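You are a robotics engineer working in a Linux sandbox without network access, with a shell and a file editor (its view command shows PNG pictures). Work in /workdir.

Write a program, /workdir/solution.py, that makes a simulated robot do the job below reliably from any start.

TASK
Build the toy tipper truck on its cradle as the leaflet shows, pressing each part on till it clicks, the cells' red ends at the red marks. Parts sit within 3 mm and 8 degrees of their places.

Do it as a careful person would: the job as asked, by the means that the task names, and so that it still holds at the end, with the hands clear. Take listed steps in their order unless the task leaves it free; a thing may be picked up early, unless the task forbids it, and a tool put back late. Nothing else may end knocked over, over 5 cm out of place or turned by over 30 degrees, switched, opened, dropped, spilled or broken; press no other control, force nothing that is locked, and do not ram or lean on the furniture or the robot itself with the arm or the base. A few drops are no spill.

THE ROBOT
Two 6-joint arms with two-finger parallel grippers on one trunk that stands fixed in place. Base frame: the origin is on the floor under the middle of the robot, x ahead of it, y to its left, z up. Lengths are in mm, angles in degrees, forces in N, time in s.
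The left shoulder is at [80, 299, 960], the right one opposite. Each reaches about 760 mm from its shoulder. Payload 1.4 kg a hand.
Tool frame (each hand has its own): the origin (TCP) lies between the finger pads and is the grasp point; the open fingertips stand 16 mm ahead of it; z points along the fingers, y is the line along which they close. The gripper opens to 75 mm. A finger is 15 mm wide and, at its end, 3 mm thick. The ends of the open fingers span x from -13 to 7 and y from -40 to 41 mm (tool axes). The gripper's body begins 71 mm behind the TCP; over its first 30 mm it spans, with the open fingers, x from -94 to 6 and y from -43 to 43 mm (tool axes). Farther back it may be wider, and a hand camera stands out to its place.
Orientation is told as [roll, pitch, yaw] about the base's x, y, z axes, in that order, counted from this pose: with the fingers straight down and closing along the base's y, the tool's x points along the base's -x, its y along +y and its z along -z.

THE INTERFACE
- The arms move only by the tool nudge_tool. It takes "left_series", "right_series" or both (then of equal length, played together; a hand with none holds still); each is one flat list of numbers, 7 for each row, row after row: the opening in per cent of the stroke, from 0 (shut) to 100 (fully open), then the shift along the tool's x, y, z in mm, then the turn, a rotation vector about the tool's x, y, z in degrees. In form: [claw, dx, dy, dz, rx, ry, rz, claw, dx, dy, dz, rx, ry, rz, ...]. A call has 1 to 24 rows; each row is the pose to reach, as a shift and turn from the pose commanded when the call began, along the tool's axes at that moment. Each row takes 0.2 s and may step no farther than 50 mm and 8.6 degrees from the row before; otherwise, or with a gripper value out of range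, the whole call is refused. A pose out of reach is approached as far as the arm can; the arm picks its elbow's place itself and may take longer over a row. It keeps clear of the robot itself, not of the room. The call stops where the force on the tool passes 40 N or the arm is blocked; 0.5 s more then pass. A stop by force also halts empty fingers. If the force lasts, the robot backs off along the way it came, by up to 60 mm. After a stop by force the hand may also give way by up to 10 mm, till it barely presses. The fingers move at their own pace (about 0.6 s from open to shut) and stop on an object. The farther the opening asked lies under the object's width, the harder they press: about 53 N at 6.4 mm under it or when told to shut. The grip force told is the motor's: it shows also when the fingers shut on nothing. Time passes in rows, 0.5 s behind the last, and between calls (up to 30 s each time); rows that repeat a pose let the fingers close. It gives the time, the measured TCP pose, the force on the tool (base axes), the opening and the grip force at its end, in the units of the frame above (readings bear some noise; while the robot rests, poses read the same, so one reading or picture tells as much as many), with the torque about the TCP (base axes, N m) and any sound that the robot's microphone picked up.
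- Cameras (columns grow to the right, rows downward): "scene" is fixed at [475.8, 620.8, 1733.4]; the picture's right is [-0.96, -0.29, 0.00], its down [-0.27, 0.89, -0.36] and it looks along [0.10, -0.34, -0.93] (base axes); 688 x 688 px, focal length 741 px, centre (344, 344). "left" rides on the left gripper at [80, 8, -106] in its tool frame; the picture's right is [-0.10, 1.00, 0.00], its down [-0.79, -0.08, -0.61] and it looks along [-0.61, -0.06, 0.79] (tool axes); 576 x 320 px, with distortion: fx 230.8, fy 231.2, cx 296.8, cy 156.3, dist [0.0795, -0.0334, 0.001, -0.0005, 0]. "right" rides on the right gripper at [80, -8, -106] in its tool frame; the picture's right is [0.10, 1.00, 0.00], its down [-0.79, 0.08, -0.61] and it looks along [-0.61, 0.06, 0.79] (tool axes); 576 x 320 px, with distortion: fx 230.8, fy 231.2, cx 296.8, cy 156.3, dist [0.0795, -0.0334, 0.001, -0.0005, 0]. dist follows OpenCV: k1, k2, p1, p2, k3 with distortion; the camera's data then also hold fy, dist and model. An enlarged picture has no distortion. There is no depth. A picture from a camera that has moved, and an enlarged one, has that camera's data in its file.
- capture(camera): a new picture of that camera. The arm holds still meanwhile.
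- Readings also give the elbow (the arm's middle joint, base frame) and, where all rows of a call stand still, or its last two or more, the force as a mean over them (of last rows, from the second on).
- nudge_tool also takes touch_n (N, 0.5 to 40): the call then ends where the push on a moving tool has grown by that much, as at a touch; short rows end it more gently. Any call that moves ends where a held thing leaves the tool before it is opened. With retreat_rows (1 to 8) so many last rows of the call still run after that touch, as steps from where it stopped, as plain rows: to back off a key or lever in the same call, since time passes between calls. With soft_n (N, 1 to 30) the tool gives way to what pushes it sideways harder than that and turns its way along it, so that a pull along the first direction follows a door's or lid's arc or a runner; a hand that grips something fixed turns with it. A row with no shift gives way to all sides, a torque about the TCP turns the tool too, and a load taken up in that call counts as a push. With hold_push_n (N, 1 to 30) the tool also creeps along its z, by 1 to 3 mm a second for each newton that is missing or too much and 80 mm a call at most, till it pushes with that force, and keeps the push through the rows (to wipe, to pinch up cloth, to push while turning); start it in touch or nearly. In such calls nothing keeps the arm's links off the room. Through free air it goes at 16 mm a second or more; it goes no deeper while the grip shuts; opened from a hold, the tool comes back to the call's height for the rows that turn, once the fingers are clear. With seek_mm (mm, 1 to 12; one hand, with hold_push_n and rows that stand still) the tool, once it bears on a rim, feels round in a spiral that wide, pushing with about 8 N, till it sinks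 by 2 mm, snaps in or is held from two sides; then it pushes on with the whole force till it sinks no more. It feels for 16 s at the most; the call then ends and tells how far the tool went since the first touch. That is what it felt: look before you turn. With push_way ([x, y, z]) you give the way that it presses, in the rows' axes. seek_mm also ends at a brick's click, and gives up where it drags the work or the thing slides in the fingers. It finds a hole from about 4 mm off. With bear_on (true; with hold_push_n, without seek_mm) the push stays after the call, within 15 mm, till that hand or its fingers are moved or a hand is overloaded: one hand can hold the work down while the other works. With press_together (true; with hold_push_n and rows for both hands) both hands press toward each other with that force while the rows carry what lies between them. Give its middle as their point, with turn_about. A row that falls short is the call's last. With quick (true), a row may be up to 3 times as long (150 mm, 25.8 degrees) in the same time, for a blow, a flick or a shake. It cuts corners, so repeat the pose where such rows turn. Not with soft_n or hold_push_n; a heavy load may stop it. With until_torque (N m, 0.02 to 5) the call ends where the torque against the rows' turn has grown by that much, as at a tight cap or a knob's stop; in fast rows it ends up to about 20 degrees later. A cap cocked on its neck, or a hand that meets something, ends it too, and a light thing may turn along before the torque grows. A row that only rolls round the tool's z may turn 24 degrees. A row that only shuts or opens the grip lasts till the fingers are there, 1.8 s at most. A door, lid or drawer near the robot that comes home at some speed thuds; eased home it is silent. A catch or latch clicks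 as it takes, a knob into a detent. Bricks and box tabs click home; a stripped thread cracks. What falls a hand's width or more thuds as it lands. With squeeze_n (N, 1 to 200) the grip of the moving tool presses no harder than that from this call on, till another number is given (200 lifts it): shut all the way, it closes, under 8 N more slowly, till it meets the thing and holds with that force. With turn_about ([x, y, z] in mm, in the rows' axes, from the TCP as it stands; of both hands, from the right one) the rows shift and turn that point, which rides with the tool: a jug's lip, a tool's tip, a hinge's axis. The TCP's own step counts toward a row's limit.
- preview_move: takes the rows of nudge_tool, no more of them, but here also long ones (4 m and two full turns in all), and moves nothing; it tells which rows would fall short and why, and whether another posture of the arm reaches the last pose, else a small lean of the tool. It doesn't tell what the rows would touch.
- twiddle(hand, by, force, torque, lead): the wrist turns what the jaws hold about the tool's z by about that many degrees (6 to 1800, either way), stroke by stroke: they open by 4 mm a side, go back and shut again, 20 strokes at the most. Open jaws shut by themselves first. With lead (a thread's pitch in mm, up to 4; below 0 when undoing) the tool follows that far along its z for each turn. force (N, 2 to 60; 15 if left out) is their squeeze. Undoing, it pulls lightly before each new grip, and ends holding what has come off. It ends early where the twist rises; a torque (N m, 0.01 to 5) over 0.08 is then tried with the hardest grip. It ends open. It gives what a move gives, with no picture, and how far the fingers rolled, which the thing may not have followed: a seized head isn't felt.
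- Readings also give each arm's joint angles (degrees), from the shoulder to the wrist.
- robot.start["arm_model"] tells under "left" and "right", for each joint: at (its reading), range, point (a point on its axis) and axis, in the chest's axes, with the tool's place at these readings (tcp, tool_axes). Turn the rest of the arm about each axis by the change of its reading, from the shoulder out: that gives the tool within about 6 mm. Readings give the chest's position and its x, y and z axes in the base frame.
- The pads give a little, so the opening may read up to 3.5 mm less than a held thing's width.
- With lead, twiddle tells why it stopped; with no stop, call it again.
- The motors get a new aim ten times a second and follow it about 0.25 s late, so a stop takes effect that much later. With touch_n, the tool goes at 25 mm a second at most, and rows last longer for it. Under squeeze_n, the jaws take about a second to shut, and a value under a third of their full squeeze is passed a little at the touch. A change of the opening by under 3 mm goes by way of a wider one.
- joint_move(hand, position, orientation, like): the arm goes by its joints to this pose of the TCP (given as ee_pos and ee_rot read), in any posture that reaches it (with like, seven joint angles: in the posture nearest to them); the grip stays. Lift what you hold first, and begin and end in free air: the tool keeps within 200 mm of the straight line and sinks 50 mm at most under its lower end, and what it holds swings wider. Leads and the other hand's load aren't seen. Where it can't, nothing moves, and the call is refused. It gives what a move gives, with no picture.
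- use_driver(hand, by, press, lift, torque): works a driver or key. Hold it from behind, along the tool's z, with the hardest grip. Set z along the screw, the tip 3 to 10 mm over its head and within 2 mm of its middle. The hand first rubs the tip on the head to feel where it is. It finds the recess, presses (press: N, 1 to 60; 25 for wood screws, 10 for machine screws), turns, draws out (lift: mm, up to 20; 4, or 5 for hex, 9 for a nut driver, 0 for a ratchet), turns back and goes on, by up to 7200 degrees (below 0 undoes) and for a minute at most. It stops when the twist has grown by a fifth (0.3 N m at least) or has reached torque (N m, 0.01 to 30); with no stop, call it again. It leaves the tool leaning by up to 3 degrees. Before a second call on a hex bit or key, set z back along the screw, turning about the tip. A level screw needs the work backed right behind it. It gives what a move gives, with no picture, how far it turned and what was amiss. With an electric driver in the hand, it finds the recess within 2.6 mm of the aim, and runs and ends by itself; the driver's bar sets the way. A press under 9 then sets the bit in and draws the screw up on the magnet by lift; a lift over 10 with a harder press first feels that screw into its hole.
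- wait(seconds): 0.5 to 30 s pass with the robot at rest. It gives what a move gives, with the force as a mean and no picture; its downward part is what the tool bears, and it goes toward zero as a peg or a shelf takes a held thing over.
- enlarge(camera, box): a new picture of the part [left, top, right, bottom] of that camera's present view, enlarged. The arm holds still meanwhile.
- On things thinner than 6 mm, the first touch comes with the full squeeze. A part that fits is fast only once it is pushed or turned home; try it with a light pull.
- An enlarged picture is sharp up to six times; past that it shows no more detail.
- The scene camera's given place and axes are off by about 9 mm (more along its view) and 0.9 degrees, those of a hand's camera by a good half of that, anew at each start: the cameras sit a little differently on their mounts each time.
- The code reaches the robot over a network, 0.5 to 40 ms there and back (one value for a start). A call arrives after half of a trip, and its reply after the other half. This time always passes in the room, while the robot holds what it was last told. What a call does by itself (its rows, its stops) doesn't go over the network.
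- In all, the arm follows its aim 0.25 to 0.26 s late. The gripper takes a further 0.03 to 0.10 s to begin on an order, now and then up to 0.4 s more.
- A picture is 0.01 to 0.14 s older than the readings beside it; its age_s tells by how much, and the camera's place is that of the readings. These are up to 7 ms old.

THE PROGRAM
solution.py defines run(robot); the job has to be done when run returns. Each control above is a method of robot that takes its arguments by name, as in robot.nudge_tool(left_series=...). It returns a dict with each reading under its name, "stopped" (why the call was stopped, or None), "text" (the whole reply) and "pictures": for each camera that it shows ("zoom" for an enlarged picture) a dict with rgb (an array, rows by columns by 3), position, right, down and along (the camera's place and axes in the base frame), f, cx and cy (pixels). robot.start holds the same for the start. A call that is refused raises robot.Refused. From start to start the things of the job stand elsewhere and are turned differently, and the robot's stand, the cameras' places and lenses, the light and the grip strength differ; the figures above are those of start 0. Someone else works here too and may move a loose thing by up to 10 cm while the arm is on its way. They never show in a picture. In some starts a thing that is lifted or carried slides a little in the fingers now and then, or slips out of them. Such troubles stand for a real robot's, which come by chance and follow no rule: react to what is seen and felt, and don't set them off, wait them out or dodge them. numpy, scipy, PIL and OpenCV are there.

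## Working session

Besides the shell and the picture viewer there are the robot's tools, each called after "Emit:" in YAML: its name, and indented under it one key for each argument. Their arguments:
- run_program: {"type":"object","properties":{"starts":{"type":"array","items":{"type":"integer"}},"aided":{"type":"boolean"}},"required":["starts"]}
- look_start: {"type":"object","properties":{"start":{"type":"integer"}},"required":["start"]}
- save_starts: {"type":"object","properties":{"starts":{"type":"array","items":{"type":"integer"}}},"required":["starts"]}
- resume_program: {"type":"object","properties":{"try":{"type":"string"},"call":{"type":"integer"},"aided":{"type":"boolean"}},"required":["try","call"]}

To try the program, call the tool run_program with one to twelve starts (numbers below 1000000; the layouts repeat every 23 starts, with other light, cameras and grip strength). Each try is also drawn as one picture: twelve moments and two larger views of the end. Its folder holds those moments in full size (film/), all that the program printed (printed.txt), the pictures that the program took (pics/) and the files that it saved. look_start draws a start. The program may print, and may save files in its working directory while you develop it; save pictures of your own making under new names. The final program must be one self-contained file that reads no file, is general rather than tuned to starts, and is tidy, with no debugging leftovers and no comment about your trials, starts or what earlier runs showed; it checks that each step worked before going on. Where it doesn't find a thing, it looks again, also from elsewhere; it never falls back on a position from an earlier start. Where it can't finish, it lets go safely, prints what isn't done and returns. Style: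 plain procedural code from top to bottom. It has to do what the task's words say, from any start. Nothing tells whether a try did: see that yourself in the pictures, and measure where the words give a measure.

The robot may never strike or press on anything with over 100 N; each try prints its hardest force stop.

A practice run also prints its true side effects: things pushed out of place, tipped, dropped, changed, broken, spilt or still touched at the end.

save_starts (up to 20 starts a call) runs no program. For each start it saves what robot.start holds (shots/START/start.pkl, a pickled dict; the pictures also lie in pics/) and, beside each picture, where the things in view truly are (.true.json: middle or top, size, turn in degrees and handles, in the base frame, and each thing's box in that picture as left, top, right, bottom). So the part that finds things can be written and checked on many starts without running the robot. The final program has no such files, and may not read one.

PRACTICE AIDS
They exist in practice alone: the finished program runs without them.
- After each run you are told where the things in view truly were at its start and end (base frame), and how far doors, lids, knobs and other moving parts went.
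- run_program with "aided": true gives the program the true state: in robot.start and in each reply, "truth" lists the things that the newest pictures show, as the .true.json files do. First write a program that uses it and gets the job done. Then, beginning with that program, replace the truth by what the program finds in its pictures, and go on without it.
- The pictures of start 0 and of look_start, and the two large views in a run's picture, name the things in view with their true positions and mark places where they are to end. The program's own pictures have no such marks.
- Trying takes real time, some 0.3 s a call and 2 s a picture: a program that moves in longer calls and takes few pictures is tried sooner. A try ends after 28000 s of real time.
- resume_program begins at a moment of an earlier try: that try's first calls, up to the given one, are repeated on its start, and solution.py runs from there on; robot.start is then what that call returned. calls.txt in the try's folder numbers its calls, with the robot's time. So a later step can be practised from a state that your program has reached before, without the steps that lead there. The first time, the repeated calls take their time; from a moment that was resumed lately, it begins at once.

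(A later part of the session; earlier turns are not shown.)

Emit:
run_program:
  starts: [16,18,20,21,73,57,59,61,69,70,72,74]

```text
start 16: the program ran to its end; ended at 626 s after 466 calls; force stops 0; side effects: none; picture: runs/044_start16/film.png
truly, at the start (base frame, mm): truck chassis middle [553.0, 248.0, 765.0], turned -137.0 degrees; drive gearbox middle [476.0, 342.0, 759.0], turned -42.0 degrees; front axle middle [400.0, 283.0, 755.0], turned -50.0 degrees; truck wheel middle [439.0, 73.0, 776.0], turned -135.0 degrees; truck wheel middle [382.0, 17.0, 776.0], turned -135.0 degrees; truck wheel middle [482.0, 30.0, 776.0], turned -135.0 degrees; truck wheel middle [425.0, -26.0, 776.0], turned -135.0 degrees; pen cell middle [365.0, 169.0, 761.0], turned -135.0 degrees; pen cell middle [393.0, 142.0, 761.0], turned -135.0 degrees; battery cover middle [640.0, 440.0, 758.0], turned -149.0 degrees; truck cab middle [679.0, 365.0, 776.0], turned -129.0 degrees; roof beacon middle [723.0, 422.0, 756.0], turned -117.0 degrees; tipper bed middle [780.0, 333.0, 769.0], turned -136.0 degrees
truly, at the end (base frame, mm): truck chassis middle [599.0, 175.0, 805.0], turned -136.0 degrees; drive gearbox middle [476.0, 342.0, 759.0], turned -42.0 degrees; front axle middle [557.0, 135.0, 799.0], turned -139.0 degrees; truck wheel middle [439.0, 73.0, 776.0], turned -135.0 degrees; truck wheel middle [382.0, 17.0, 776.0], turned -135.0 degrees; truck wheel middle [482.0, 30.0, 776.0], turned -135.0 degrees; truck wheel middle [425.0, -26.0, 776.0], turned -135.0 degrees; pen cell middle [365.0, 169.0, 761.0], turned -135.0 degrees; pen cell middle [393.0, 142.0, 761.0], turned -135.0 degrees; battery cover middle [640.0, 440.0, 758.0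], turned -149.0 degrees; truck cab middle [679.0, 365.0, 776.0], turned -129.0 degrees; roof beacon middle [723.0, 422.0, 756.0], turned -117.0 degrees; tipper bed middle [780.0, 333.0, 769.0], turned -136.0 degrees
[92] axle: the axle isn't where it was
[464] FAILED axle TimeoutError('cap')
[464] stop
[467] Not fitted: axle, gearbox, cell, cell, cover, wheel, wheel, wheel, wheel, cab, bed, beacon

start 18: the program ran to its end; ended at 908 s after 614 calls; force stops 0; side effects: none; picture: runs/044_start18/film.png
truly, at the start (base frame, mm): truck chassis middle [526.0, 249.0, 765.0], turned -135.0 degrees; drive gearbox middle [504.0, 330.0, 759.0], turned -44.0 degrees; front axle middle [442.0, 274.0, 755.0], turned -50.0 degrees; truck wheel middle [439.0, 73.0, 776.0], turned -135.0 degrees; truck wheel middle [382.0, 17.0, 776.0], turned -135.0 degrees; truck wheel middle [482.0, 30.0, 776.0], turned -135.0 degrees; truck wheel middle [425.0, -26.0, 776.0], turned -135.0 degrees; pen cell middle [365.0, 169.0, 761.0], turned -135.0 degrees; pen cell middle [393.0, 142.0, 761.0], turned -135.0 degrees; battery cover middle [602.0, 422.0, 758.0], turned -125.0 degrees; truck cab middle [683.0, 359.0, 776.0], turned -136.0 degrees; roof beacon middle [718.0, 430.0, 756.0], turned -125.0 degrees; tipper bed middle [753.0, 312.0, 769.0], turned -131.0 degrees
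truly, at the end (base frame, mm): truck chassis middle [599.0, 175.0, 805.0], turned -136.0 degrees; drive gearbox middle [637.0, 212.0, 803.0], turned -136.0 degrees; front axle middle [558.0, 135.0, 798.0], turned 45.0 degrees; truck wheel middle [532.0, 162.0, 798.0], turned -135.0 degrees; truck wheel middle [619.0, 247.0, 798.0], turned -136.0 degrees; truck wheel middle [671.0, 193.0, 798.0], turned -136.0 degrees; truck wheel middle [584.0, 109.0, 798.0], turned -135.0 degrees; pen cell middle [586.0, 177.0, 805.0], turned -137.0 degrees; pen cell middle [601.0, 162.0, 804.0], turned 45.0 degrees; battery cover middle [593.0, 170.0, 805.0], turned -135.0 degrees; truck cab middle [554.0, 131.0, 834.0], turned -135.0 degrees; roof beacon middle [557.0, 134.0, 865.0], turned -150.0 degrees; tipper bed middle [622.0, 198.0, 837.0], turned -135.0 degrees
[614] The truck is built.

start 20: the program ran to its end; ended at 1000 s after 662 calls; force stops 0; side effects: none; picture: runs/044_start20/film.png
truly, at the start (base frame, mm): truck chassis middle [525.0, 215.0, 765.0], turned -136.0 degrees; drive gearbox middle [497.0, 328.0, 759.0], turned -19.0 degrees; front axle middle [412.0, 270.0, 755.0], turned -49.0 degrees; truck wheel middle [439.0, 73.0, 776.0], turned -135.0 degrees; truck wheel middle [382.0, 17.0, 776.0], turned -135.0 degrees; truck wheel middle [482.0, 30.0, 776.0], turned -135.0 degrees; truck wheel middle [425.0, -26.0, 776.0], turned -135.0 degrees; pen cell middle [365.0, 169.0, 761.0], turned -135.0 degrees; pen cell middle [393.0, 142.0, 761.0], turned -135.0 degrees; battery cover middle [605.0, 342.0, 758.0], turned -128.0 degrees; truck cab middle [692.0, 366.0, 776.0], turned -130.0 degrees; roof beacon middle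 [587.0, 407.0, 756.0], turned -108.0 degrees; tipper bed middle [768.0, 317.0, 769.0], turned -122.0 degrees
truly, at the end (base frame, mm): truck chassis middle [599.0, 175.0, 805.0], turned -136.0 degrees; drive gearbox middle [637.0, 212.0, 803.0], turned -136.0 degrees; front axle middle [558.0, 135.0, 798.0], turned 44.0 degrees; truck wheel middle [532.0, 162.0, 798.0], turned -136.0 degrees; truck wheel middle [619.0, 247.0, 798.0], turned -136.0 degrees; truck wheel middle [671.0, 194.0, 798.0], turned -136.0 degrees; truck wheel middle [584.0, 108.0, 798.0], turned -136.0 degrees; pen cell middle [586.0, 177.0, 805.0], turned -137.0 degrees; pen cell middle [601.0, 162.0, 804.0], turned 45.0 degrees; battery cover middle [593.0, 170.0, 805.0], turned -136.0 degrees; truck cab middle [554.0, 131.0, 834.0], turned -135.0 degrees; roof beacon middle [557.0, 134.0, 865.0], turned -133.0 degrees; tipper bed middle [622.0, 198.0, 837.0], turned -135.0 degrees
[139] gearbox: the gearbox isn't where it was
[662] The truck is built.

start 21: the program ran to its end; ended at 921 s after 621 calls; force stops 0; side effects: none; picture: runs/044_start21/film.png
truly, at the start (base frame, mm): truck chassis middle [532.0, 237.0, 765.0], turned -143.0 degrees; drive gearbox middle [491.0, 338.0, 759.0], turned -67.0 degrees; front axle middle [422.0, 264.0, 755.0], turned -21.0 degrees; truck wheel middle [439.0, 73.0, 776.0], turned -135.0 degrees; truck wheel middle [382.0, 17.0, 776.0], turned -135.0 degrees; truck wheel middle [482.0, 30.0, 776.0], turned -135.0 degrees; truck wheel middle [425.0, -26.0, 776.0], turned -135.0 degrees; pen cell middle [365.0, 169.0, 761.0], turned -135.0 degrees; pen cell middle [393.0, 142.0, 761.0], turned -135.0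 degrees; battery cover middle [581.0, 408.0, 758.0], turned -154.0 degrees; truck cab middle [694.0, 377.0, 776.0], turned -145.0 degrees; roof beacon middle [678.0, 438.0, 756.0], turned -120.0 degrees; tipper bed middle [786.0, 312.0, 769.0], turned -139.0 degrees
truly, at the end (base frame, mm): truck chassis middle [599.0, 175.0, 805.0], turned -136.0 degrees; drive gearbox middle [637.0, 212.0, 803.0], turned -136.0 degrees; front axle middle [558.0, 135.0, 798.0], turned 45.0 degrees; truck wheel middle [532.0, 161.0, 798.0], turned -135.0 degrees; truck wheel middle [619.0, 246.0, 798.0], turned -136.0 degrees; truck wheel middle [671.0, 193.0, 798.0], turned -136.0 degrees; truck wheel middle [584.0, 108.0, 798.0], turned -135.0 degrees; pen cell middle [586.0, 177.0, 805.0], turned -136.0 degrees; pen cell middle [601.0, 162.0, 804.0], turned 45.0 degrees; battery cover middle [593.0, 169.0, 805.0], turned -136.0 degrees; truck cab middle [554.0, 131.0, 834.0], turned -136.0 degrees; roof beacon middle [557.0, 134.0, 865.0], turned -146.0 degrees; tipper bed middle [623.0, 197.0, 837.0], turned -136.0 degrees
[621] The truck is built.

start 73: the program ran to its end; ended at 770 s after 521 calls; force stops 1, the hardest at 40 N; side effects: none; picture: runs/044_start73/film.png
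truly, at the start (base frame, mm): truck chassis middle [536.0, 224.0, 765.0], turned -136.0 degrees; drive gearbox middle [508.0, 350.0, 759.0], turned -58.0 degrees; front axle middle [394.0, 270.0, 755.0], turned -54.0 degrees; truck wheel middle [439.0, 73.0, 776.0], turned -135.0 degrees; truck wheel middle [382.0, 17.0, 776.0], turned -135.0 degrees; truck wheel middle [482.0, 30.0, 776.0], turned -135.0 degrees; truck wheel middle [425.0, -26.0, 776.0], turned -135.0 degrees; pen cell middle [365.0, 169.0, 761.0], turned -135.0 degrees; pen cell middle [393.0, 142.0, 761.0], turned -135.0 degrees; battery cover middle [584.0, 433.0, 758.0], turned -148.0 degrees; truck cab middle [638.0, 330.0, 776.0], turned -133.0 degrees; roof beacon middle [687.0, 364.0, 756.0], turned -105.0 degrees; tipper bed middle [751.0, 303.0, 769.0], turned -145.0 degrees
truly, at the end (base frame, mm): truck chassis middle [506.0, 220.0, 765.0], turned -103.0 degrees; drive gearbox middle [404.0, 276.0, 759.0], turned -135.0 degrees; front axle middle [492.0, 165.0, 758.0], turned 76.0 degrees; truck wheel middle [439.0, 73.0, 776.0], turned -135.0 degrees; truck wheel middle [382.0, 17.0, 776.0], turned -135.0 degrees; truck wheel middle [482.0, 30.0, 776.0], turned -135.0 degrees; truck wheel middle [425.0, -26.0, 776.0], turned -135.0 degrees; pen cell middle [365.0, 169.0, 761.0], turned -135.0 degrees; pen cell middle [393.0, 142.0, 761.0], turned -135.0 degrees; battery cover middle [584.0, 433.0, 758.0], turned -148.0 degrees; truck cab middle [638.0, 330.0, 776.0], turned -133.0 degrees; roof beacon middle [687.0, 364.0, 756.0], turned -105.0 degrees; tipper bed middle [751.0, 303.0, 769.0], turned -145.0 degrees
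[129] axle: stopped in row 2 (left hand): the force on the tool passed its limit at 40 N (the readings are from after the stop); the commanded pose is now t
[207] gearbox: the gearbox left the fingers
[307] gearbox: the truck doesn't show as it should
[312] gearbox: the truck doesn't show as it should
[317] gearbox: the truck doesn't show as it should
[352] gearbox: the truck doesn't show as it should
[357] gearbox: the truck doesn't show as it should
[362] gearbox: the truck doesn't show as it should
[413] gearbox: the truck doesn't show as it should
[418] gearbox: the truck doesn't show as it should
[423] gearbox: the truck doesn't show as it should
[455] gearbox: the truck doesn't show as it should
[460] gearbox: the truck doesn't show as it should
[465] gearbox: the truck doesn't show as it should
[497] gearbox: the truck doesn't show as it should
[502] gearbox: the truck doesn't show as it should
[504] FAILED gearbox Trouble("the gearbox can't be fitted")
[504] stop
[521] Not fitted: gearbox, cell, cell, cover, wheel, wheel, wheel, wheel, cab, bed, beacon

start 57: the program ran to its end; ended at 1107 s after 720 calls; force stops 0; side effects: none; picture: runs/044_start57/film.png
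truly, at the start (base frame, mm): truck chassis middle [559.0, 248.0, 765.0], turned -137.0 degrees; drive gearbox middle [529.0, 358.0, 759.0], turned -68.0 degrees; front axle middle [452.0, 273.0, 755.0], turned -62.0 degrees; truck wheel middle [439.0, 73.0, 776.0], turned -135.0 degrees; truck wheel middle [382.0, 17.0, 776.0], turned -135.0 degrees; truck wheel middle [482.0, 30.0, 776.0], turned -135.0 degrees; truck wheel middle [425.0, -26.0, 776.0], turned -135.0 degrees; pen cell middle [365.0, 169.0, 761.0], turned -135.0 degrees; pen cell middle [393.0, 142.0, 761.0], turned -135.0 degrees; battery cover middle [635.0, 415.0, 758.0], turned -110.0 degrees; truck cab middle [686.0, 348.0, 776.0], turned -127.0 degrees; roof beacon middle [758.0, 440.0, 756.0], turned -139.0 degrees; tipper bed middle [763.0, 314.0, 769.0], turned -132.0 degrees
truly, at the end (base frame, mm): truck chassis middle [599.0, 175.0, 805.0], turned -135.0 degrees; drive gearbox middle [637.0, 212.0, 803.0], turned -135.0 degrees; front axle middle [558.0, 135.0, 798.0], turned 45.0 degrees; truck wheel middle [532.0, 161.0, 798.0], turned -135.0 degrees; truck wheel middle [619.0, 247.0, 798.0], turned -135.0 degrees; truck wheel middle [671.0, 194.0, 798.0], turned -135.0 degrees; truck wheel middle [584.0, 108.0, 798.0], turned -135.0 degrees; pen cell middle [586.0, 177.0, 804.0], turned -135.0 degrees; pen cell middle [601.0, 162.0, 805.0], turned 45.0 degrees; battery cover middle [593.0, 169.0, 805.0], turned -135.0 degrees; truck cab middle [554.0, 131.0, 834.0], turned -135.0 degrees; roof beacon middle [557.0, 134.0, 865.0], turned -162.0 degrees; tipper bed middle [622.0, 198.0, 837.0], turned -135.0 degrees
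[58] chassis: the chassis isn't where it was
[720] The truck is built.

start 59: the program ran to its end; ended at 1046 s after 659 calls; force stops 0; side effects: none; picture: runs/044_start59/film.png
truly, at the start (base frame, mm): truck chassis middle [541.0, 227.0, 765.0], turned -130.0 degrees; drive gearbox middle [507.0, 332.0, 759.0], turned -62.0 degrees; front axle middle [443.0, 271.0, 755.0], turned -31.0 degrees; truck wheel middle [439.0, 73.0, 776.0], turned -135.0 degrees; truck wheel middle [382.0, 17.0, 776.0], turned -135.0 degrees; truck wheel middle [482.0, 30.0, 776.0], turned -135.0 degrees; truck wheel middle [425.0, -26.0, 776.0], turned -135.0 degrees; pen cell middle [365.0, 169.0, 761.0], turned -135.0 degrees; pen cell middle [393.0, 142.0, 761.0], turned -135.0 degrees; battery cover middle [626.0, 433.0, 758.0], turned -147.0 degrees; truck cab middle [672.0, 345.0, 776.0], turned -140.0 degrees; roof beacon middle [708.0, 480.0, 756.0], turned -113.0 degrees; tipper bed middle [792.0, 322.0, 769.0], turned -131.0 degrees
truly, at the end (base frame, mm): truck chassis middle [599.0, 175.0, 805.0], turned -136.0 degrees; drive gearbox middle [637.0, 212.0, 803.0], turned -136.0 degrees; front axle middle [558.0, 135.0, 798.0], turned 44.0 degrees; truck wheel middle [532.0, 162.0, 798.0], turned -136.0 degrees; truck wheel middle [620.0, 246.0, 798.0], turned -136.0 degrees; truck wheel middle [671.0, 193.0, 798.0], turned -136.0 degrees; truck wheel middle [584.0, 108.0, 798.0], turned -136.0 degrees; pen cell middle [586.0, 177.0, 805.0], turned -136.0 degrees; pen cell middle [601.0, 162.0, 804.0], turned 45.0 degrees; battery cover middle [593.0, 169.0, 805.0], turned -136.0 degrees; truck cab middle [554.0, 131.0, 834.0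], turned -136.0 degrees; roof beacon middle [557.0, 134.0, 865.0], turned -143.0 degrees; tipper bed middle [623.0, 197.0, 837.0], turned -136.0 degrees
[62] chassis: the chassis left the fingers
[267] cell: the cell left the fingers
[576] bed: the bed left the fingers
[659] The truck is built.

start 61: the program ran to its end; ended at 1101 s after 719 calls; force stops 0; side effects: none; picture: runs/044_start61/film.png
truly, at the start (base frame, mm): truck chassis middle [537.0, 235.0, 765.0], turned -137.0 degrees; drive gearbox middle [507.0, 323.0, 759.0], turned -30.0 degrees; front axle middle [444.0, 251.0, 755.0], turned -69.0 degrees; truck wheel middle [439.0, 73.0, 776.0], turned -135.0 degrees; truck wheel middle [382.0, 17.0, 776.0], turned -135.0 degrees; truck wheel middle [482.0, 30.0, 776.0], turned -135.0 degrees; truck wheel middle [425.0, -26.0, 776.0], turned -135.0 degrees; pen cell middle [365.0, 169.0, 761.0], turned -135.0 degrees; pen cell middle [393.0, 142.0, 761.0], turned -135.0 degrees; battery cover middle [619.0, 419.0, 758.0], turned -112.0 degrees; truck cab middle [690.0, 345.0, 776.0], turned -153.0 degrees; roof beacon middle [758.0, 406.0, 756.0], turned -120.0 degrees; tipper bed middle [791.0, 331.0, 769.0], turned -131.0 degrees
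truly, at the end (base frame, mm): truck chassis middle [599.0, 175.0, 805.0], turned -136.0 degrees; drive gearbox middle [637.0, 212.0, 803.0], turned -136.0 degrees; front axle middle [558.0, 135.0, 798.0], turned 44.0 degrees; truck wheel middle [532.0, 162.0, 798.0], turned -136.0 degrees; truck wheel middle [620.0, 246.0, 798.0], turned -136.0 degrees; truck wheel middle [671.0, 193.0, 798.0], turned -136.0 degrees; truck wheel middle [584.0, 108.0, 798.0], turned -136.0 degrees; pen cell middle [586.0, 177.0, 804.0], turned -136.0 degrees; pen cell middle [601.0, 162.0, 804.0], turned 44.0 degrees; battery cover middle [593.0, 169.0, 805.0], turned -136.0 degrees; truck cab middle [554.0, 131.0, 834.0], turned -136.0 degrees; roof beacon middle [557.0, 134.0, 865.0], turned -143.0 degrees; tipper bed middle [622.0, 198.0, 837.0], turned -136.0 degrees
[555] bed: the bed isn't where it was
[719] The truck is built.

start 69: the program ran to its end; ended at 1217 s after 772 calls; force stops 0; side effects: none; picture: runs/044_start69/film.png
truly, at the start (base frame, mm): truck chassis middle [546.0, 263.0, 765.0], turned -135.0 degrees; drive gearbox middle [512.0, 330.0, 759.0], turned -40.0 degrees; front axle middle [423.0, 254.0, 755.0], turned -51.0 degrees; truck wheel middle [439.0, 73.0, 776.0], turned -135.0 degrees; truck wheel middle [382.0, 17.0, 776.0], turned -135.0 degrees; truck wheel middle [482.0, 30.0, 776.0], turned -135.0 degrees; truck wheel middle [425.0, -26.0, 776.0], turned -135.0 degrees; pen cell middle [365.0, 169.0, 761.0], turned -135.0 degrees; pen cell middle [393.0, 142.0, 761.0], turned -135.0 degrees; battery cover middle [600.0, 417.0, 758.0], turned -133.0 degrees; truck cab middle [681.0, 368.0, 776.0], turned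 -128.0 degrees; roof beacon middle [770.0, 439.0, 756.0], turned -136.0 degrees; tipper bed middle [786.0, 354.0, 769.0], turned -135.0 degrees
truly, at the end (base frame, mm): 
[235] cell: the cell left the fingers
[433] wheel: the truck doesn't show as it should
[440] wheel: the truck doesn't show as it should
[447] wheel: the truck doesn't show as it should
[454] wheel: the wheel isn't where it was
[553] wheel: the truck doesn't show as it should
[560] wheel: the truck doesn't show as it should
[567] wheel: the truck doesn't show as it should
[574] wheel: the wheel isn't where it was
[638] wheel: the truck doesn't show as it should
[666] wheel: the truck doesn't show as it should
[673] wheel: the truck doesn't show as it should
[680] wheel: the truck doesn't show as it should
[687] wheel: the wheel isn't where it was
[760] wheel: the truck doesn't show as it should
[767] wheel: the truck doesn't show as it should
[770] FAILED wheel TimeoutError('cap')
[770] stop
[773] Not fitted: wheel, wheel, cab, bed, beacon

start 70: the program ran to its end; ended at 1041 s after 664 calls; force stops 0; side effects: none; picture: runs/044_start70/film.png
truly, at the start (base frame, mm): truck chassis middle [530.0, 239.0, 765.0], turned -133.0 degrees; drive gearbox middle [504.0, 343.0, 759.0], turned -53.0 degrees; front axle middle [421.0, 239.0, 755.0], turned -37.0 degrees; truck wheel middle [439.0, 73.0, 776.0], turned -135.0 degrees; truck wheel middle [382.0, 17.0, 776.0], turned -135.0 degrees; truck wheel middle [482.0, 30.0, 776.0], turned -135.0 degrees; truck wheel middle [425.0, -26.0, 776.0], turned -135.0 degrees; pen cell middle [361.0, 164.0, 761.0], turned -135.0 degrees; pen cell middle [393.0, 142.0, 761.0], turned -135.0 degrees; battery cover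 middle [557.0, 410.0, 758.0], turned -126.0 degrees; truck cab middle [684.0, 372.0, 776.0], turned -135.0 degrees; roof beacon middle [760.0, 419.0, 756.0], turned -170.0 degrees; tipper bed middle [755.0, 322.0, 769.0], turned -133.0 degrees
truly, at the end (base frame, mm): truck chassis middle [599.0, 175.0, 805.0], turned -135.0 degrees; drive gearbox middle [637.0, 212.0, 803.0], turned -135.0 degrees; front axle middle [558.0, 135.0, 798.0], turned 44.0 degrees; truck wheel middle [532.0, 162.0, 798.0], turned -136.0 degrees; truck wheel middle [619.0, 247.0, 798.0], turned -135.0 degrees; truck wheel middle [672.0, 194.0, 798.0], turned -135.0 degrees; truck wheel middle [584.0, 108.0, 798.0], turned -136.0 degrees; pen cell middle [586.0, 178.0, 805.0], turned -136.0 degrees; pen cell middle [601.0, 162.0, 805.0], turned 45.0 degrees; battery cover middle [594.0, 170.0, 805.0], turned -135.0 degrees; truck cab middle [555.0, 131.0, 834.0], turned -135.0 degrees; roof beacon middle [558.0, 134.0, 865.0], turned 166.0 degrees; tipper bed middle [623.0, 198.0, 837.0], turned -135.0 degrees
[528] bed: the bed isn't where it was
[558] bed: the bed left the fingers
[664] The truck is built.

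start 72: the program ran to its end; ended at 951 s after 636 calls; force stops 0; side effects: none; picture: runs/044_start72/film.png
truly, at the start (base frame, mm): truck chassis middle [533.0, 218.0, 765.0], turned -127.0 degrees; drive gearbox middle [502.0, 314.0, 759.0], turned -44.0 degrees; front axle middle [433.0, 262.0, 755.0], turned -44.0 degrees; truck wheel middle [439.0, 73.0, 776.0], turned -135.0 degrees; truck wheel middle [382.0, 17.0, 776.0], turned -135.0 degrees; truck wheel middle [482.0, 30.0, 776.0], turned -135.0 degrees; truck wheel middle [425.0, -26.0, 776.0], turned -135.0 degrees; pen cell middle [365.0, 169.0, 761.0], turned -135.0 degrees; pen cell middle [393.0, 142.0, 761.0], turned -135.0 degrees; battery cover middle [586.0, 386.0, 758.0], turned -135.0 degrees; truck cab middle [662.0, 348.0, 776.0], turned -130.0 degrees; roof beacon middle [718.0, 400.0, 756.0], turned -116.0 degrees; tipper bed middle [773.0, 337.0, 769.0], turned -137.0 degrees
truly, at the end (base frame, mm): truck chassis middle [599.0, 175.0, 805.0], turned -136.0 degrees; drive gearbox middle [637.0, 212.0, 803.0], turned -136.0 degrees; front axle middle [558.0, 135.0, 798.0], turned 45.0 degrees; truck wheel middle [532.0, 161.0, 798.0], turned -135.0 degrees; truck wheel middle [620.0, 247.0, 798.0], turned -136.0 degrees; truck wheel middle [671.0, 193.0, 798.0], turned -136.0 degrees; truck wheel middle [584.0, 108.0, 798.0], turned -135.0 degrees; pen cell middle [586.0, 177.0, 805.0], turned -136.0 degrees; pen cell middle [601.0, 162.0, 804.0], turned 45.0 degrees; battery cover middle [593.0, 169.0, 805.0], turned -135.0 degrees; truck cab middle [554.0, 131.0, 834.0], turned -136.0 degrees; roof beacon middle [557.0, 134.0, 865.0], turned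 -138.0 degrees; tipper bed middle [623.0, 197.0, 837.0], turned -136.0 degrees
[636] The truck is built.

start 74: the program ran to its end; ended at 1057 s after 704 calls; force stops 0; side effects: none; picture: runs/044_start74/film.png
truly, at the start (base frame, mm): truck chassis middle [529.0, 231.0, 765.0], turned -129.0 degrees; drive gearbox middle [513.0, 370.0, 759.0], turned -44.0 degrees; front axle middle [428.0, 276.0, 755.0], turned -33.0 degrees; truck wheel middle [439.0, 73.0, 776.0], turned -135.0 degrees; truck wheel middle [382.0, 17.0, 776.0], turned -135.0 degrees; truck wheel middle [482.0, 30.0, 776.0], turned -135.0 degrees; truck wheel middle [425.0, -26.0, 776.0], turned -135.0 degrees; pen cell middle [365.0, 169.0, 761.0], turned -135.0 degrees; pen cell middle [393.0, 142.0, 761.0], turned -135.0 degrees; battery cover middle [630.0, 397.0, 758.0], turned -138.0 degrees; truck cab middle [675.0, 333.0, 776.0], turned -147.0 degrees; roof beacon middle [748.0, 430.0, 756.0], turned -171.0 degrees; tipper bed middle [760.0, 298.0, 769.0], turned -134.0 degrees
truly, at the end (base frame, mm): truck chassis middle [599.0, 175.0, 805.0], turned -135.0 degrees; drive gearbox middle [636.0, 213.0, 803.0], turned -134.0 degrees; front axle middle [559.0, 134.0, 798.0], turned 46.0 degrees; truck wheel middle [532.0, 160.0, 798.0], turned -134.0 degrees; truck wheel middle [617.0, 247.0, 798.0], turned -134.0 degrees; truck wheel middle [671.0, 195.0, 798.0], turned -134.0 degrees; truck wheel middle [585.0, 108.0, 798.0], turned -134.0 degrees; pen cell middle [585.0, 177.0, 804.0], turned -134.0 degrees; pen cell middle [601.0, 162.0, 804.0], turned 46.0 degrees; battery cover middle [593.0, 169.0, 805.0], turned -134.0 degrees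; truck cab middle [555.0, 130.0, 834.0], turned -134.0 degrees; roof beacon middle [558.0, 133.0, 865.0], turned 169.0 degrees; tipper bed middle [622.0, 198.0, 837.0], turned -134.0 degrees
[704] The truck is built.
```

```bash
cd /workdir; grep -v '^  o' runs/044_start16/log.txt | sed -n '/CK chassis/,$p' | cut -c1-200 | head -120
```

```text
== CK chassis1 call 83 clock 105.6 real 235
 choose_grip[87] axle at [  65.2 -218.1    7. ] h 85 up [0. 0. 1.]: N [-6.   0.   8.5] az -0 tilt 28 lie None 
axle: the axle isn't where it was
 changes [2342, 1487]
 spot_fallen[99] ['1.12 [  50. -169.    7.] [0. 0. 1.]', '1.10 [  50. -170.    8.] [-1.  0.  0.]']
 look_over N [  46.1 -164.7   65.8] az 127 tilt 6
 spot_fallen[106] ['1.11 [  50. -169.    7.] [0. 0. 1.]', '1.10 [  50. -170.    8.] [-1.  0.  0.]']
 make_sure[106] 2.10 [  52. -170.    8.] up [-1.  0.  0.] 23s
  SEEK[106] axle lost False at [  52.4 -169.5    8. ] up [-1.  0.  0.] h 86 44s TRUE []
== CK seek106 call 106 clock 144.2 real 302
 choose_grip[106] axle at [  52.4 -169.5    8. ] h 86 up [-1.  0.  0.]: W N [  51.9 -176.3   10.8] az 86 tilt 6 lie (0, 90) 
 grasp[114] True width 28.7 in hand [-1.7  0.   0.1  0.  -0.4  0. ] q [  8.2  39.5 100.   34.3  85.5 -40. ] 16s
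 go_in[123] off [ 1.4 -0.2 -1. ] 
 press[124] F [ 0.  0. -2.] off [ 1.9 -0.7 -2.1 -0.2 -0.2  0.1] 
 set_down[127] (0, 90) tool N [  69.1 -210.9   51.4] az -120 tilt 6 29s
 choose_grip[127] axle at [  65.2 -218.1    8. ] h -120 up [-1.  0.  0.]: W N [  61.8 -224.     5.1] az 60 tilt 51 lie (0, 0) 
 grasp[138] True width 29.0 in hand [-2.1  0.  -0.1 -0.   0.1  0. ] q [-18.3  35.  121.1  27.   38.5 -95.7] 20s
 go_in[149] off [0.2 0.  2.5] 
 press[150] F [ 0.  0. -2.] off [ 0.1 -0.1  2.  -0.1 -0.2  0.1] 
 set_down[153] (0, 0) tool N [  67.1 -213.5   61.4] az -132 tilt -31 32s
 choose_grip[153] axle at [  65.2 -218.1    7. ] h 48 up [0. 0. 1.]: N [-6.   0.   8.5] az -0 tilt 28 lie None 
 grasp[163] True width 28.6 in hand [-0.9  0.  -1.2  0.  -0.2  0. ] q [ -6.1  30.5 117.   32.6  61.1 -92.2] 19s
 offer[177] 12 calls aside [0. 0. 0.] miss [ 0.1 -0.5  0.5 -0.1 -0.2  0.1] q [ 20.5  59.7  48.   62.2 106.8  64.7] 42s
 go_in[178] off [-0.7  0.3  1.3] 
 press[179] F [ 0.   0.  -3.3] off [-1.   0.5  0.8 -0.   0.3  0.1] 
 press[180] F [ 0.   0.  -6.6] off [ 0.   0.4 -0.3 -0.   0.3 -0. ] 
 press[181] F [  0.   0. -11.] off [-0.1 -0.2 -1.6 -0.   0.4 -0. ] 
 press[182] F [  0.    0.  -15.4] off [-0.6 -0.6 -2.9 -0.3  0.3  0.1] 
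 press[183] F [  0.    0.  -20.9] off [-0.5 -2.7 -5.6 -1.1  0.   0.1] 
 press_home[183] clicked False 
 how_far_out[184] 1.2 
 review[190] lost False off [ 0.   0.3  0.4  0.2 -0.8 -0.4] 
 go_in[195] off [ 0.5 -1.   1.8] 
 press[196] F [ 0.  0. -3.] off [ 1.3 -1.5  0.7 -0.1 -0.2  0. ] 
 press[197] F [ 0.  0. -6.] off [ 1.3 -1.8 -0.4 -0.3 -0.1 -0. ] 
 press[198] F [  0.   0. -10.] off [ 1.9 -1.9 -1.8 -0.4 -0.1 -0.1] 
 press[199] F [  0.   0. -14.] off [ 1.7 -2.6 -2.8 -0.8 -0.5  0. ] 
 press[200] F [  0.   0. -19.] off [ 3.1 -4.4 -5.5 -1.2 -0.7 -0.1] 
 poke[203] clicked False 20s
 review[206] lost False off [-1.6  1.  -0.9  0.8 -1.3 -1. ] 
 go_in[211] off [ 0.  -1.1  2.1] 
 press[212] F [ 0.  0. -3.] off [ 0.2 -1.4  1.3 -0.1  0.   0.1] 
 press[213] F [ 0.  0. -6.] off [-0.  -2.   0.2 -0.2 -0.1  0.4] 
 press[214] F [  0.   0. -10.] off [-0.6 -2.9 -1.  -0.5 -0.2  0.5] 
 press[215] F [  0.   0. -14.] off [ 0.6 -2.7 -2.4 -0.8 -0.1  0.6] 
 press[216] F [  0.   0. -19.] off [ 1.5 -6.3 -5.8 -1.4 -0.4  0.6] 
 poke[219] clicked False 20s
 review[222] lost False off [-0.8  2.1 -0.2 -1.3 -1.  -0.2] 
 choose_grip[222] axle at [60.3  2.1 50. ] h 180 up [-0.  0.  1.]: N [ 4.8 -0.  12.6] az 180 tilt -21 lie (0, 0) 
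 grasp[230] True width 28.7 in hand [ 1.3  0.  -0.3  0.  -0.   0. ] q [  29.6   55.4   66.1   51.7  108.2 -106.3] 16s
 go_in[242] off [-0.  -0.2  3.4] 
 press[243] F [ 0.  0. -2.] off [ 0.1 -0.6  2.7 -0.2 -0.1  0.2] 
 set_down[246] (0, 0) tool N [  67.5 -215.7   58. ] az -143 tilt -32 40s
 choose_grip[246] axle at [  65.2 -218.1    7. ] h 36 up [0. 0. 1.]: N [-6.   0.   8.5] az -0 tilt 28 lie None 
 grasp[256] True width 28.9 in hand [ 0.   0.  -1.2  0.  -0.2  0. ] q [  -5.3   33.   112.5   40.1   62.2 -104.1] 20s
 offer[272] 14 calls aside [0. 0. 0.] miss [-0.   0.   0.1  0.  -0.1  0.1] q [ 20.2  60.8  45.9  63.9 106.3  63.6] 53s
 go_in[273] off [-0.9  1.   2.4] 
 press[274] F [ 0.   0.  -3.3] off [-0.9  0.6  0.6  0.2  0.4 -0.1] 
 press[275] F [ 0.   0.  -6.6] off [-1.4  0.4  0.1 -0.   0.3 -0.1] 
 press[276] F [  0.   0. -11.] off [-1.3 -0.3 -1.4 -0.3  0.6 -0.1] 
 press[277] F [  0.    0.  -15.4] off [-0.6 -0.3 -2.2 -0.4  0.6 -0.2] 
 press[278] F [  0.    0.  -20.9] off [ 0.4 -1.1 -4.4 -0.8  0.4 -0.3] 
 press_home[278] clicked False 
 how_far_out[279] 1.2 
 review[285] lost False off [-0.3 -0.1  0.5  0.1 -0.9  0. ] 
 go_in[290] off [0.1 0.3 0.8] 
 press[291] F [ 0.  0. -3.] off [ 0.3  0.1 -0.4  0.2  0.2  0.2] 
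 press[292] F [ 0.  0. -6.] off [ 1.   0.1 -1.5  0.   0.3  0.1] 
 press[293] F [  0.   0. -10.] off [ 0.7 -0.7 -2.6  0.   0.1  0.1] 
 press[294] F [  0.   0. -14.] off [ 2.1 -1.8 -4.2 -0.5 -0.1  0.1] 
 press[295] F [  0.   0. -19.] off [ 2.5 -3.1 -6.5 -0.6 -0.3 -0. ] 
 poke[298] clicked False 20s
 review[301] lost False off [-1.1  1.2 -0.2 -0.2 -0.9  0.2] 
 go_in[307] off [-1.   1.7  1.8] 
 press[308] F [ 0.  0. -3.] off [-0.6  1.3  0.4  0.1  0.2  0.1] 
 press[309] F [ 0.  0. -6.] off [-0.3  1.6 -0.3  0.2  0.2  0.1] 
 press[310] F [  0.   0. -10.] off [-0.   0.9 -1.5  0.1  0.   0.1] 
 press[311] F [  0.   0. -14.] off [ 0.7  0.4 -3.1 -0.1  0.3  0.1] 
 press[312] F [  0.   0. -19.] off [ 1.6 -1.  -4.8 -0.7 -0.1  0.2] 
 poke[315] clicked False 18s
 review[318] lost False off [-1.5  1.4 -0.5 -0.3 -0.7  0.2] 
 choose_grip[318] axle at [59.5  1.2 49.7] h 180 up [-0.  0.  1.]: N [-6.   0.   8.5] az -0 tilt 28 lie (0, 0) 
 grasp[326] True width 28.7 in hand [-0.8  0.  -1.1  0.  -0.3  0. ] q [ 23.3  56.   59.3  51.9 115.3  66.5] 12s
 go_in[336] off [ 1.1 -0.5  0.9] 
 press[337] F [ 0.  0. -2.] off [ 0.9 -0.7  0.5 -0.2 -0.2 -0.1] 
 set_down[340] (0, 0) tool N [  59.3 -222.4   52.1] az 36 tilt 17 37s
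 choose_grip[340] axle at [  65.2 -218.1    7. ] h 36 up [0. 0. 1.]: N [-6.   0.   8.5] az -0 tilt 28 lie None 
 grasp[350] True width 28.7 in hand [-1.1  0.  -0.8  0.   0.   0. ] q [  -5.6   33.4  111.9   41.4   62.3 -105.2] 18s
 offer[361] 9 calls aside [0. 0. 0.] miss [ 0.4  1.   2.5  0.1  0.  -0.3] q [ 19.9  59.7  48.2  62.1 105.5  64.6] 36s
 go_in[362] off [-0.6  0.1  1.1] 
 press[363] F [ 0.   0.  -3.3] off [-0.1 -0.2  0.3  0.1  0.1  0.2] 
 press[364] F [ 0.   0.  -6.6] off [-0.1 -0.4 -0.9  0.   0.2  0.1] 
 press[365] F [  0.   0. -11.] off [-0.3 -0.6 -1.8 -0.3  0.1  0.2] 
 press[366] F [  0.    0.  -15.4] off [-0.7 -1.4 -3.1 -0.2  0.2  0.2] 
 press[367] F [  0.    0.  -20.9] off [ 0.9 -2.1 -5.6 -0.9  0.6  0. ] 
 press_home[367] clicked False 
 how_far_out[368] 1.0 
 review[374] lost False off [-0.7 -0.1  0.4  0.2 -0.7  0. ] 
 go_in[379] off [-0.  -1.1  0.5] 
 press[380] F [ 0.  0. -3.] off [ 0.3 -0.9 -0.5 -0.1  0.  -0.1] 
 press[381] F [ 0.  0. -6.] off [ 0.8 -1.6 -1.9 -0.2 -0.2  0. ] 
 press[382] F [  0.   0. -10.] off [ 1.6 -1.9 -3.  -0.4 -0.1  0. ] 
 press[383] F [  0.   0. -14.] off [ 1.5 -3.5 -4.5 -0.7 -0.1  0.1] 
 press[384] F [  0.   0. -19.] off [ 1.8 -4.4 -6.2 -1.  -0.3  0.2] 
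 poke[387] clicked False 19s
 review[390] lost False off [-0.7  0.4  0.3  0.2 -1.  -0.2] 
 go_in[395] off [ 0.7 -0.6  0.9] 
 press[396] F [ 0.  0. -3.] off [ 0.7 -0.9  0.  -0.   0.1  0.2] 
 press[397] F [ 0.  0. -6.] off [ 0.9 -1.3 -1.2 -0.3 -0.   0.2] 
 press[398] F [  0.   0. -10.] off [ 1.9 -1.3 -2.7 -0.6 -0.   0.1] 
 press[399] F [  0.   0. -14.] off [ 2.4 -2.3 -3.7 -0.7 -0.3  0.1] 
 press[400] F [  0.   0. -19.] off [ 2.6 -3.5 -5.4 -1.1 -0.4  0.1] 
 poke[403] clicked False 19s
 review[406] lost False off [-1.5  1.5 -0.5  0.2 -0.7 -0.3] 
 choose_grip[406] axle at [59.2  1.5 49.7] h 180 up [-0. -0.  1.]: N [-6.   0.   8.5] az -0 tilt 28 lie (0, 0) 
 grasp[414] True width 28.9 in hand [ 0.1  0.  -0.7  0.  -0.4  0. ] q [ 23.1  56.   59.1  52.1 115.   66. ] 13s
 go_in[424] off [-0.2 -0.8  1.1] 
 press[425] F [ 0.  0. -2.] off [-0.  -1.1  0.8 -0.2 -0.1  0. ] 
 set_down[428] (0, 0) tool N [  60.  -223.4   54.1] az 36 tilt 18 32s
 choose_grip[428] axle at [  65.2 -218.1    7. ] h 36 up [0. 0. 1.]: N [-6.   0.   8.5] az -0 tilt 28 lie None 
```

View /workdir/runs/044_start16/film.png

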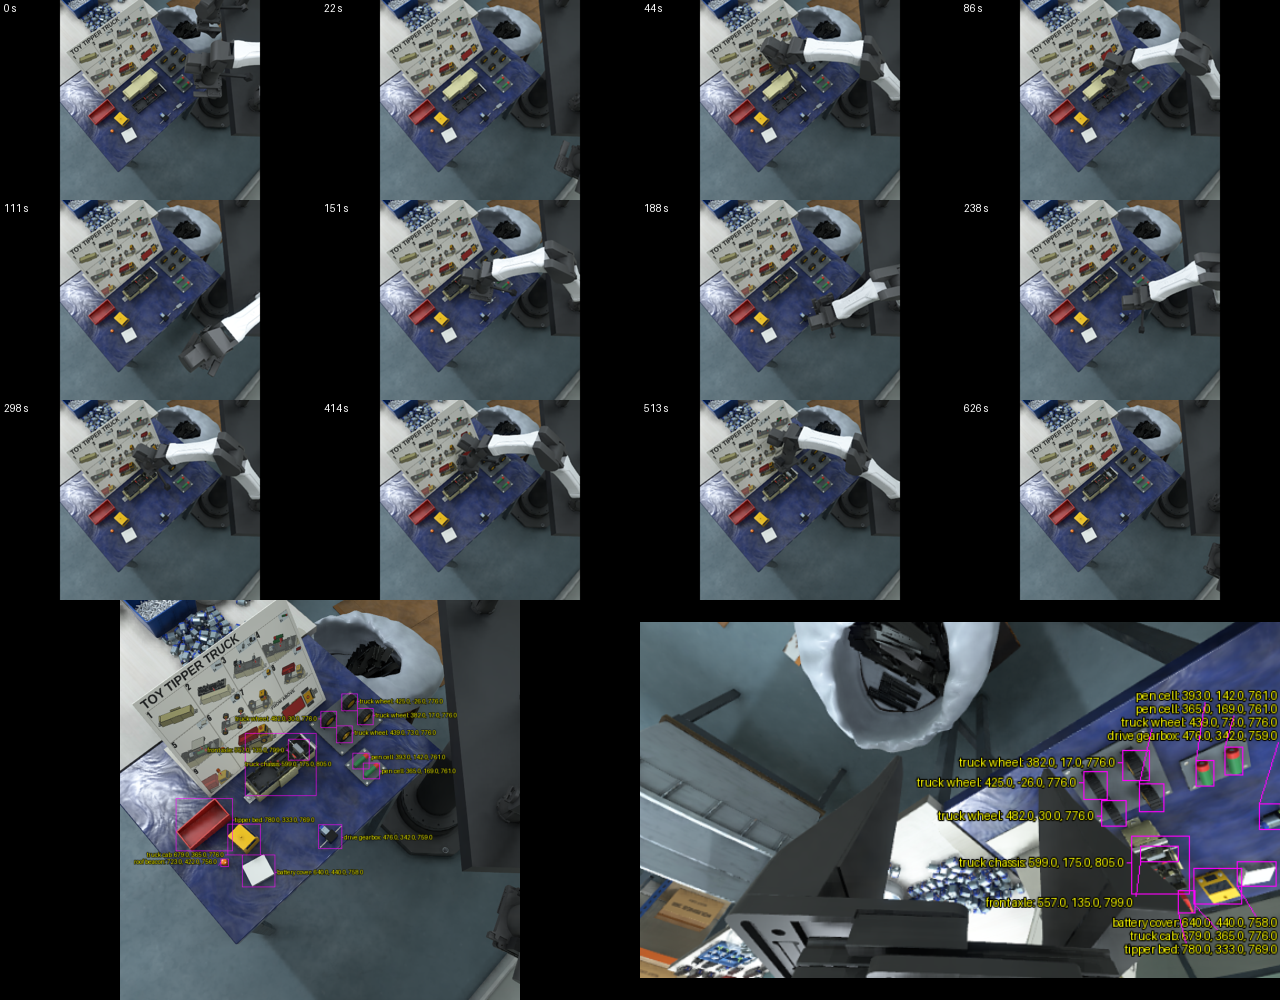

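```bash
cd /workdir; sed -n '/CK chassis/,$p' runs/044_start73/log.txt | cut -c1-260 | sed -n 1,110p
```

```text
== CK chassis1 call 93 clock 133.4 real 288
 choose_grip[97] axle at [  80.6 -213.5    7. ] h 82 up [0. 0. 1.]: N [-6.   0.   8.5] az -0 tilt 36 lie None 
  o030 locate share 0.63 n 208 d [-5.7  0.4  0.7 -0.1  0.2  0.8] 0.3s
  o031 locate share 0.67 n 203 d [ 0.4 -0.1 -0.7  0.3 -0.1 -0.7] 1.0s
 grasp[107] True width 28.8 in hand [-1.3  0.  -0.4  0.  -0.4  0. ] q [ -5.2  26.3 130.2   8.6  59.4 -53.5] 17s
  o032 locate share 0.70 n 220 d [ 0.   0.3 -0.1 -0.1  0.2 -0.1] 0.1s
  o033 locate share 0.71 n 219 d [ 0.1  0.6 -0.1 -0.4  0.2 -0.3] 0.3s
  o034 locate_hand share 0.46 n 939 d [-1.4 -0.3  0.1  0.   0.   0.1] 0.4s
  o035 locate_truck share 0.45 n 744 d [ 0.  0. -0. -0. -0. -0.] 0.2s
  o036 locate share 0.66 n 169 d [ 0.2 -0.  -0.   0.   0.1 -0. ] 0.1s
  o037 locate share 0.68 n 170 d [ 0.5 -0.   0.   0.1  0.8 -0.2] 0.2s
  o038 locate_hand share 0.54 n 1265 d [-0.1  0.1 -0.1  0.  -0.  -0. ] 0.2s
  o039 locate_truck share 0.52 n 1060 d [ 0.  0. -0. -0. -0. -0.] 0.2s
  o040 locate share 0.64 n 167 d [ 0.1 -0.   0.   0.1  0.2 -0. ] 0.3s
  o041 locate share 0.69 n 165 d [ 0.7 -0.1  0.1  0.3  0.8 -0.5] 0.4s
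  o042 locate_hand share 0.51 n 1317 d [ 1.9  0.1 -0.8 -0.2 -0.  -0.2] 0.6s
  o043 locate_truck share 0.50 n 1139 d [ 0. -0. -0. -0. -0. -0.] 0.4s
  o044 locate share 0.64 n 187 d [ 0.1 -0.  -0.   0.   0.1  0. ] 0.2s
  o045 locate share 0.64 n 190 d [ 0.2 -0.1 -0.   0.   0.5 -0. ] 0.2s
  o046 locate_hand share 0.54 n 1543 d [ 0.4 -0.   0.1  0.  -0.   0. ] 0.3s
  o047 locate_truck share 0.52 n 1304 d [-0. -0.  0.  0.  0.  0.] 0.2s
 offer[124] 15 calls aside [0. 0. 0.] miss [ 0.7  0.1 -1.6 -0.1 -0.2  0.3] q [ 24.7  62.1  46.5  63.1 122.3  63.8] 42s
 go_in[125] off [-0.2 -1.1  0.6] 
 press[126] F [ 0.   0.  -3.3] off [-0.2 -1.3  0.2 -0.1  0.1  0.1] 
 press[127] F [ 0.   0.  -6.6] off [ 0.  -1.8  0.2 -0.3 -0.  -0. ] 
  [128] heard: snap
 press[128] F [  0.   0. -11.] off [ 1.1 -1.9 -0.7 -0.5 -0.  -0. ] 
 press_home[128] clicked True 
  [129] heard: pop | stopped in row 2 (left hand): the force on the tool passed its limit at 40 N (the readings are from after the stop); the commanded pose is now the measured one
axle: stopped in row 2 (left hand): the force on the tool passed its limit at 40 N (the readings are from after the stop); the commanded pose is now the measured one
  o048 locate_hand share 0.42 n 971 d [-2.1 -0.9  0.3 -0.1  0.1  0. ] 0.4s
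  o049 locate_hand share 0.42 n 968 d [-2.2 -0.9  0.2 -0.   0.  -0.1] 0.3s
  o050 locate_truck share 0.44 n 780 d [ 0.   0.  -0.  -0.  -0.  -0.1] 0.2s
  o051 locate share 0.65 n 173 d [ 0.   0.   0.1 -0.   0.1 -0. ] 0.2s
  o052 locate share 0.66 n 173 d [ 0.2  0.   0.1 -0.   0.3 -0.1] 0.3s
  o053 locate_hand share 0.47 n 1360 d [-0.   0.   0.   0.  -0.  -0.1] 0.3s
  o054 locate_truck share 0.49 n 1144 d [ 0.  0. -0. -0. -0. -0.] 0.4s
  o055 locate share 0.64 n 168 d [-0.  -0.1 -0.1  0.   0.2  0.1] 0.2s
  o056 locate share 0.69 n 163 d [-0.1 -0.1 -0.3  0.   1.2  0.2] 0.2s
  o057 locate_hand share 0.48 n 1363 d [ 1.9  0.1 -0.6 -0.1 -0.1 -0.2] 0.2s
  o058 locate_truck share 0.50 n 1172 d [ 0.  0. -0. -0. -0. -0.] 0.2s
  o059 locate share 0.68 n 192 d [0. 0. 0. 0. 0. 0.] 0.2s
  o060 locate share 0.68 n 192 d [ 0.1  0.   0.   0.1  0.1 -0. ] 0.3s
  o061 locate_hand share 0.49 n 1564 d [0.2 0.1 0.4 0.1 0.  0. ] 0.3s
  o062 locate_truck share 0.50 n 1327 d [ 0. -0.  0. -0. -0. -0.] 0.3s
 offer[143] 11 calls aside [0. 0. 0.] miss [-0.   0.3 -0.6 -0.4 -0.2  0. ] q [ 24.7  61.5  47.7  62.4 122.   63.6] 32s
 go_in[144] off [ 0.2 -0.4  1. ] 
 press[145] F [ 0.   0.  -3.3] off [ 0.2 -0.6 -0.   0.   0.2  0. ] 
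 press[146] F [ 0.   0.  -6.6] off [ 1.1 -0.6  0.  -0.1  0.2 -0. ] 
  [147] heard: snap
 press[147] F [  0.   0. -11.] off [ 1.2 -1.  -1.1 -0.3  0.2 -0.1] 
 press_home[147] clicked True 
  [148] heard: pop
  o063 locate_hand share 0.44 n 1340 d [-0.3  1.5  0.8  0.4  0.   0.1] 0.3s
  o064 locate_truck share 0.45 n 1146 d [ 0.  -0.   0.   0.   0.   0.1] 0.2s
  o065 locate share 0.70 n 160 d [ 0.7 -0.4  1.3 -0.1  1.6  0. ] 0.5s
 review[153] lost False off [ 0.6 -0.4  1.3 -0.1  1.6 -0. ] 
 go_in[159] off [ 0.5 -0.4  0.5] 
  [160] heard: snap
 press[160] F [ 0.  0. -3.] off [-0.1 -0.6 -1.2  0.1  0.2  0.1] 
 poke[163] clicked True 17s
== CK axle1 call 163 clock 235.2 real 441
 choose_grip[167] gearbox at [ -56.6 -189.8   11.6] h 78 up [0. 0. 1.]: N [-6.   0.  12.5] az -0 tilt 20 lie (0, 0) 
  o066 locate share 0.59 n 312 d [-3.2 -4.  -1.3 -0.6  0.2  0.1] 0.4s
  o067 locate share 0.11 n 438 d [ 1.3 -6.2 -5.  -0.3 -0.4 -1.7] 0.3s
  o068 locate share 0.57 n 341 d [ 0.1  0.2 -1.7 -0.2  0.2  0. ] 0.3s
  o069 locate share 0.11 n 459 d [ 1.7 -8.3  2.1  0.5 -0.1 -0.7] 0.2s
 grasp[176] True width 24.9 in hand [-1.   0.  -1.8  0.   0.   0. ] q [ -9.6  51.2  78.2  48.9  71.3 -67.1] 16s
  o070 locate share 0.61 n 376 d [ 0.2  0.4 -0.7  0.1  0.1  0.1] 0.2s
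  o071 locate share 0.65 n 374 d [ 0.3  0.9 -1.2  0.4  0.1  0.1] 0.3s
  o072 locate share 0.59 n 374 d [-0.2 -0.2 -0.3 -0.1  0.1  0. ] 0.2s
  o073 locate share 0.61 n 377 d [-0.4 -0.4 -0.5 -0.1  0.2 -0. ] 0.4s
 go_in[186] off [ 0.8 -0.4 -1.9] 
 press[187] F [ 0.  0. -2.] off [ 0.8 -0.3 -2.  -0.3 -0.2 -0.3] 
 set_down[190] (0, 0) tool N [  87.4 -200.1   52. ] az -132 tilt 20 33s
 choose_grip[190] gearbox at [  75.2 -213.2   11.6] h -132 up [0. 0. 1.]: N [ 3.  -0.  12.5] az 180 tilt 52 lie None 
  o074 locate share 0.58 n 534 d [ 3.  -5.  -1.  -0.7 -0.3 -0. ] 0.4s
  o075 locate share 0.62 n 491 d [ 0.4  0.2 -2.3 -0.1 -0.  -0.1] 0.5s
 grasp[202] True width 24.9 in hand [-0.1  0.  -0.3 -0.   0.2  0. ] q [ -11.7   41.8  107.    49.8   38.4 -105.8] 24s
  o076 locate share 0.68 n 613 d [-0.2 -0.2  0.1  0.3  0.1  0.1] 0.3s
  o077 locate share 0.69 n 614 d [-0.4 -0.4  0.2  0.3  0.2  0.2] 0.5s
  [207] stopped in row 14 (left hand): the held thing left the tool; the commanded pose is now the measured one
gearbox: the gearbox left the fingers
 changes [4514]
 spot_fallen[215] ['0.98 [ -24. -148.   12.] [0. 0. 1.]', '0.84 [ -24. -148.   12.] [-0.  0. -1.]']
  o078 locate_hand share 0.41 n 1172 d [-4.  -2.2 -0.9 -0.2  0.   0.5] 0.5s
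  o079 locate_hand share 0.42 n 1172 d [-4.3 -2.2 -0.8 -0.2 -0.1  0.4] 0.4s
 look_over N [ -27.7 -144.1   68.4] az 134 tilt 25
 spot_fallen[221] ['0.96 [ -24. -148.   12.] [0. 0. 1.]', '0.67 [ -29. -141.   12.] [-0.  0. -1.]']
  o0 second 1.02 [ -26. -147.   12.] [0. 0. 1.] h -47
  o0 second 0.57 [ -25. -147.   12.] [-0.  0. -1.] h -47
  o0 second 0.10 [ -33. -140.   27.] [1.  0.2 0. ] h 141
  o0 second 0.50 [ -29. -144.   12.] [-0.  0. -1.] h 135
  o0 second 0.53 [ -21. -159.   24.] [1. 0. 0.] h -135
  o0 second 0.50 [ -32. -156.   12.] [0. 0. 1.] h 45
  o0 second 0.59 [ -24. -131.   12.] [-0.  0. -1.] h 44
  o0 second 0.27 [ -28. -144.   18.] [ 1.  -0.  -0.2] h -47
  o0 second 1.01 [ -26. -147.   12.] [0. 0. 1.] h -47
  o0 second 0.35 [ -27. -140.    7.] [-0.1  0.2 -1. ] h 124
  o0 second 0.47 [ -25. -131.   12.] [0. 0. 1.] h 44
  o0 second 0.52 [ -15. -141.   12.] [-0.  0. -1.] h -156
  o0 second 0.24 [  -7. -134.   13.] [-0.1  0.1  1. ] h -56
  o0 second 0.50 [  -9. -119.   12.] [0. 0. 1.] h -141
 make_sure[221] 2.00 [ -26. -147.   12.] up [0. 0. 1.] 25s
  SEEK[221] gearbox lost False at [ -25.6 -146.8   11.6] up [0. 0. 1.] h -47 45s TRUE []
== CK seek221 call 221 clock 333.9 real 594
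 choose_grip[221] gearbox at [ -25.6 -146.8   11.6] h -47 up [0. 0. 1.]: N [ 3.  -0.  12.5] az 180 tilt 52 lie None 
  o080 locate share 0.62 n 514 d [-3.6  3.  -1.3 -0.4  0.   0.3] 0.4s
  o081 locate share 0.27 n 345 d [-12.8  11.    1.5   0.1   0.5   0.6] 0.2s
  o082 locate share 0.65 n 495 d [ 1.5  1.6 -2.8  0.  -0.  -0.2] 0.7s
```

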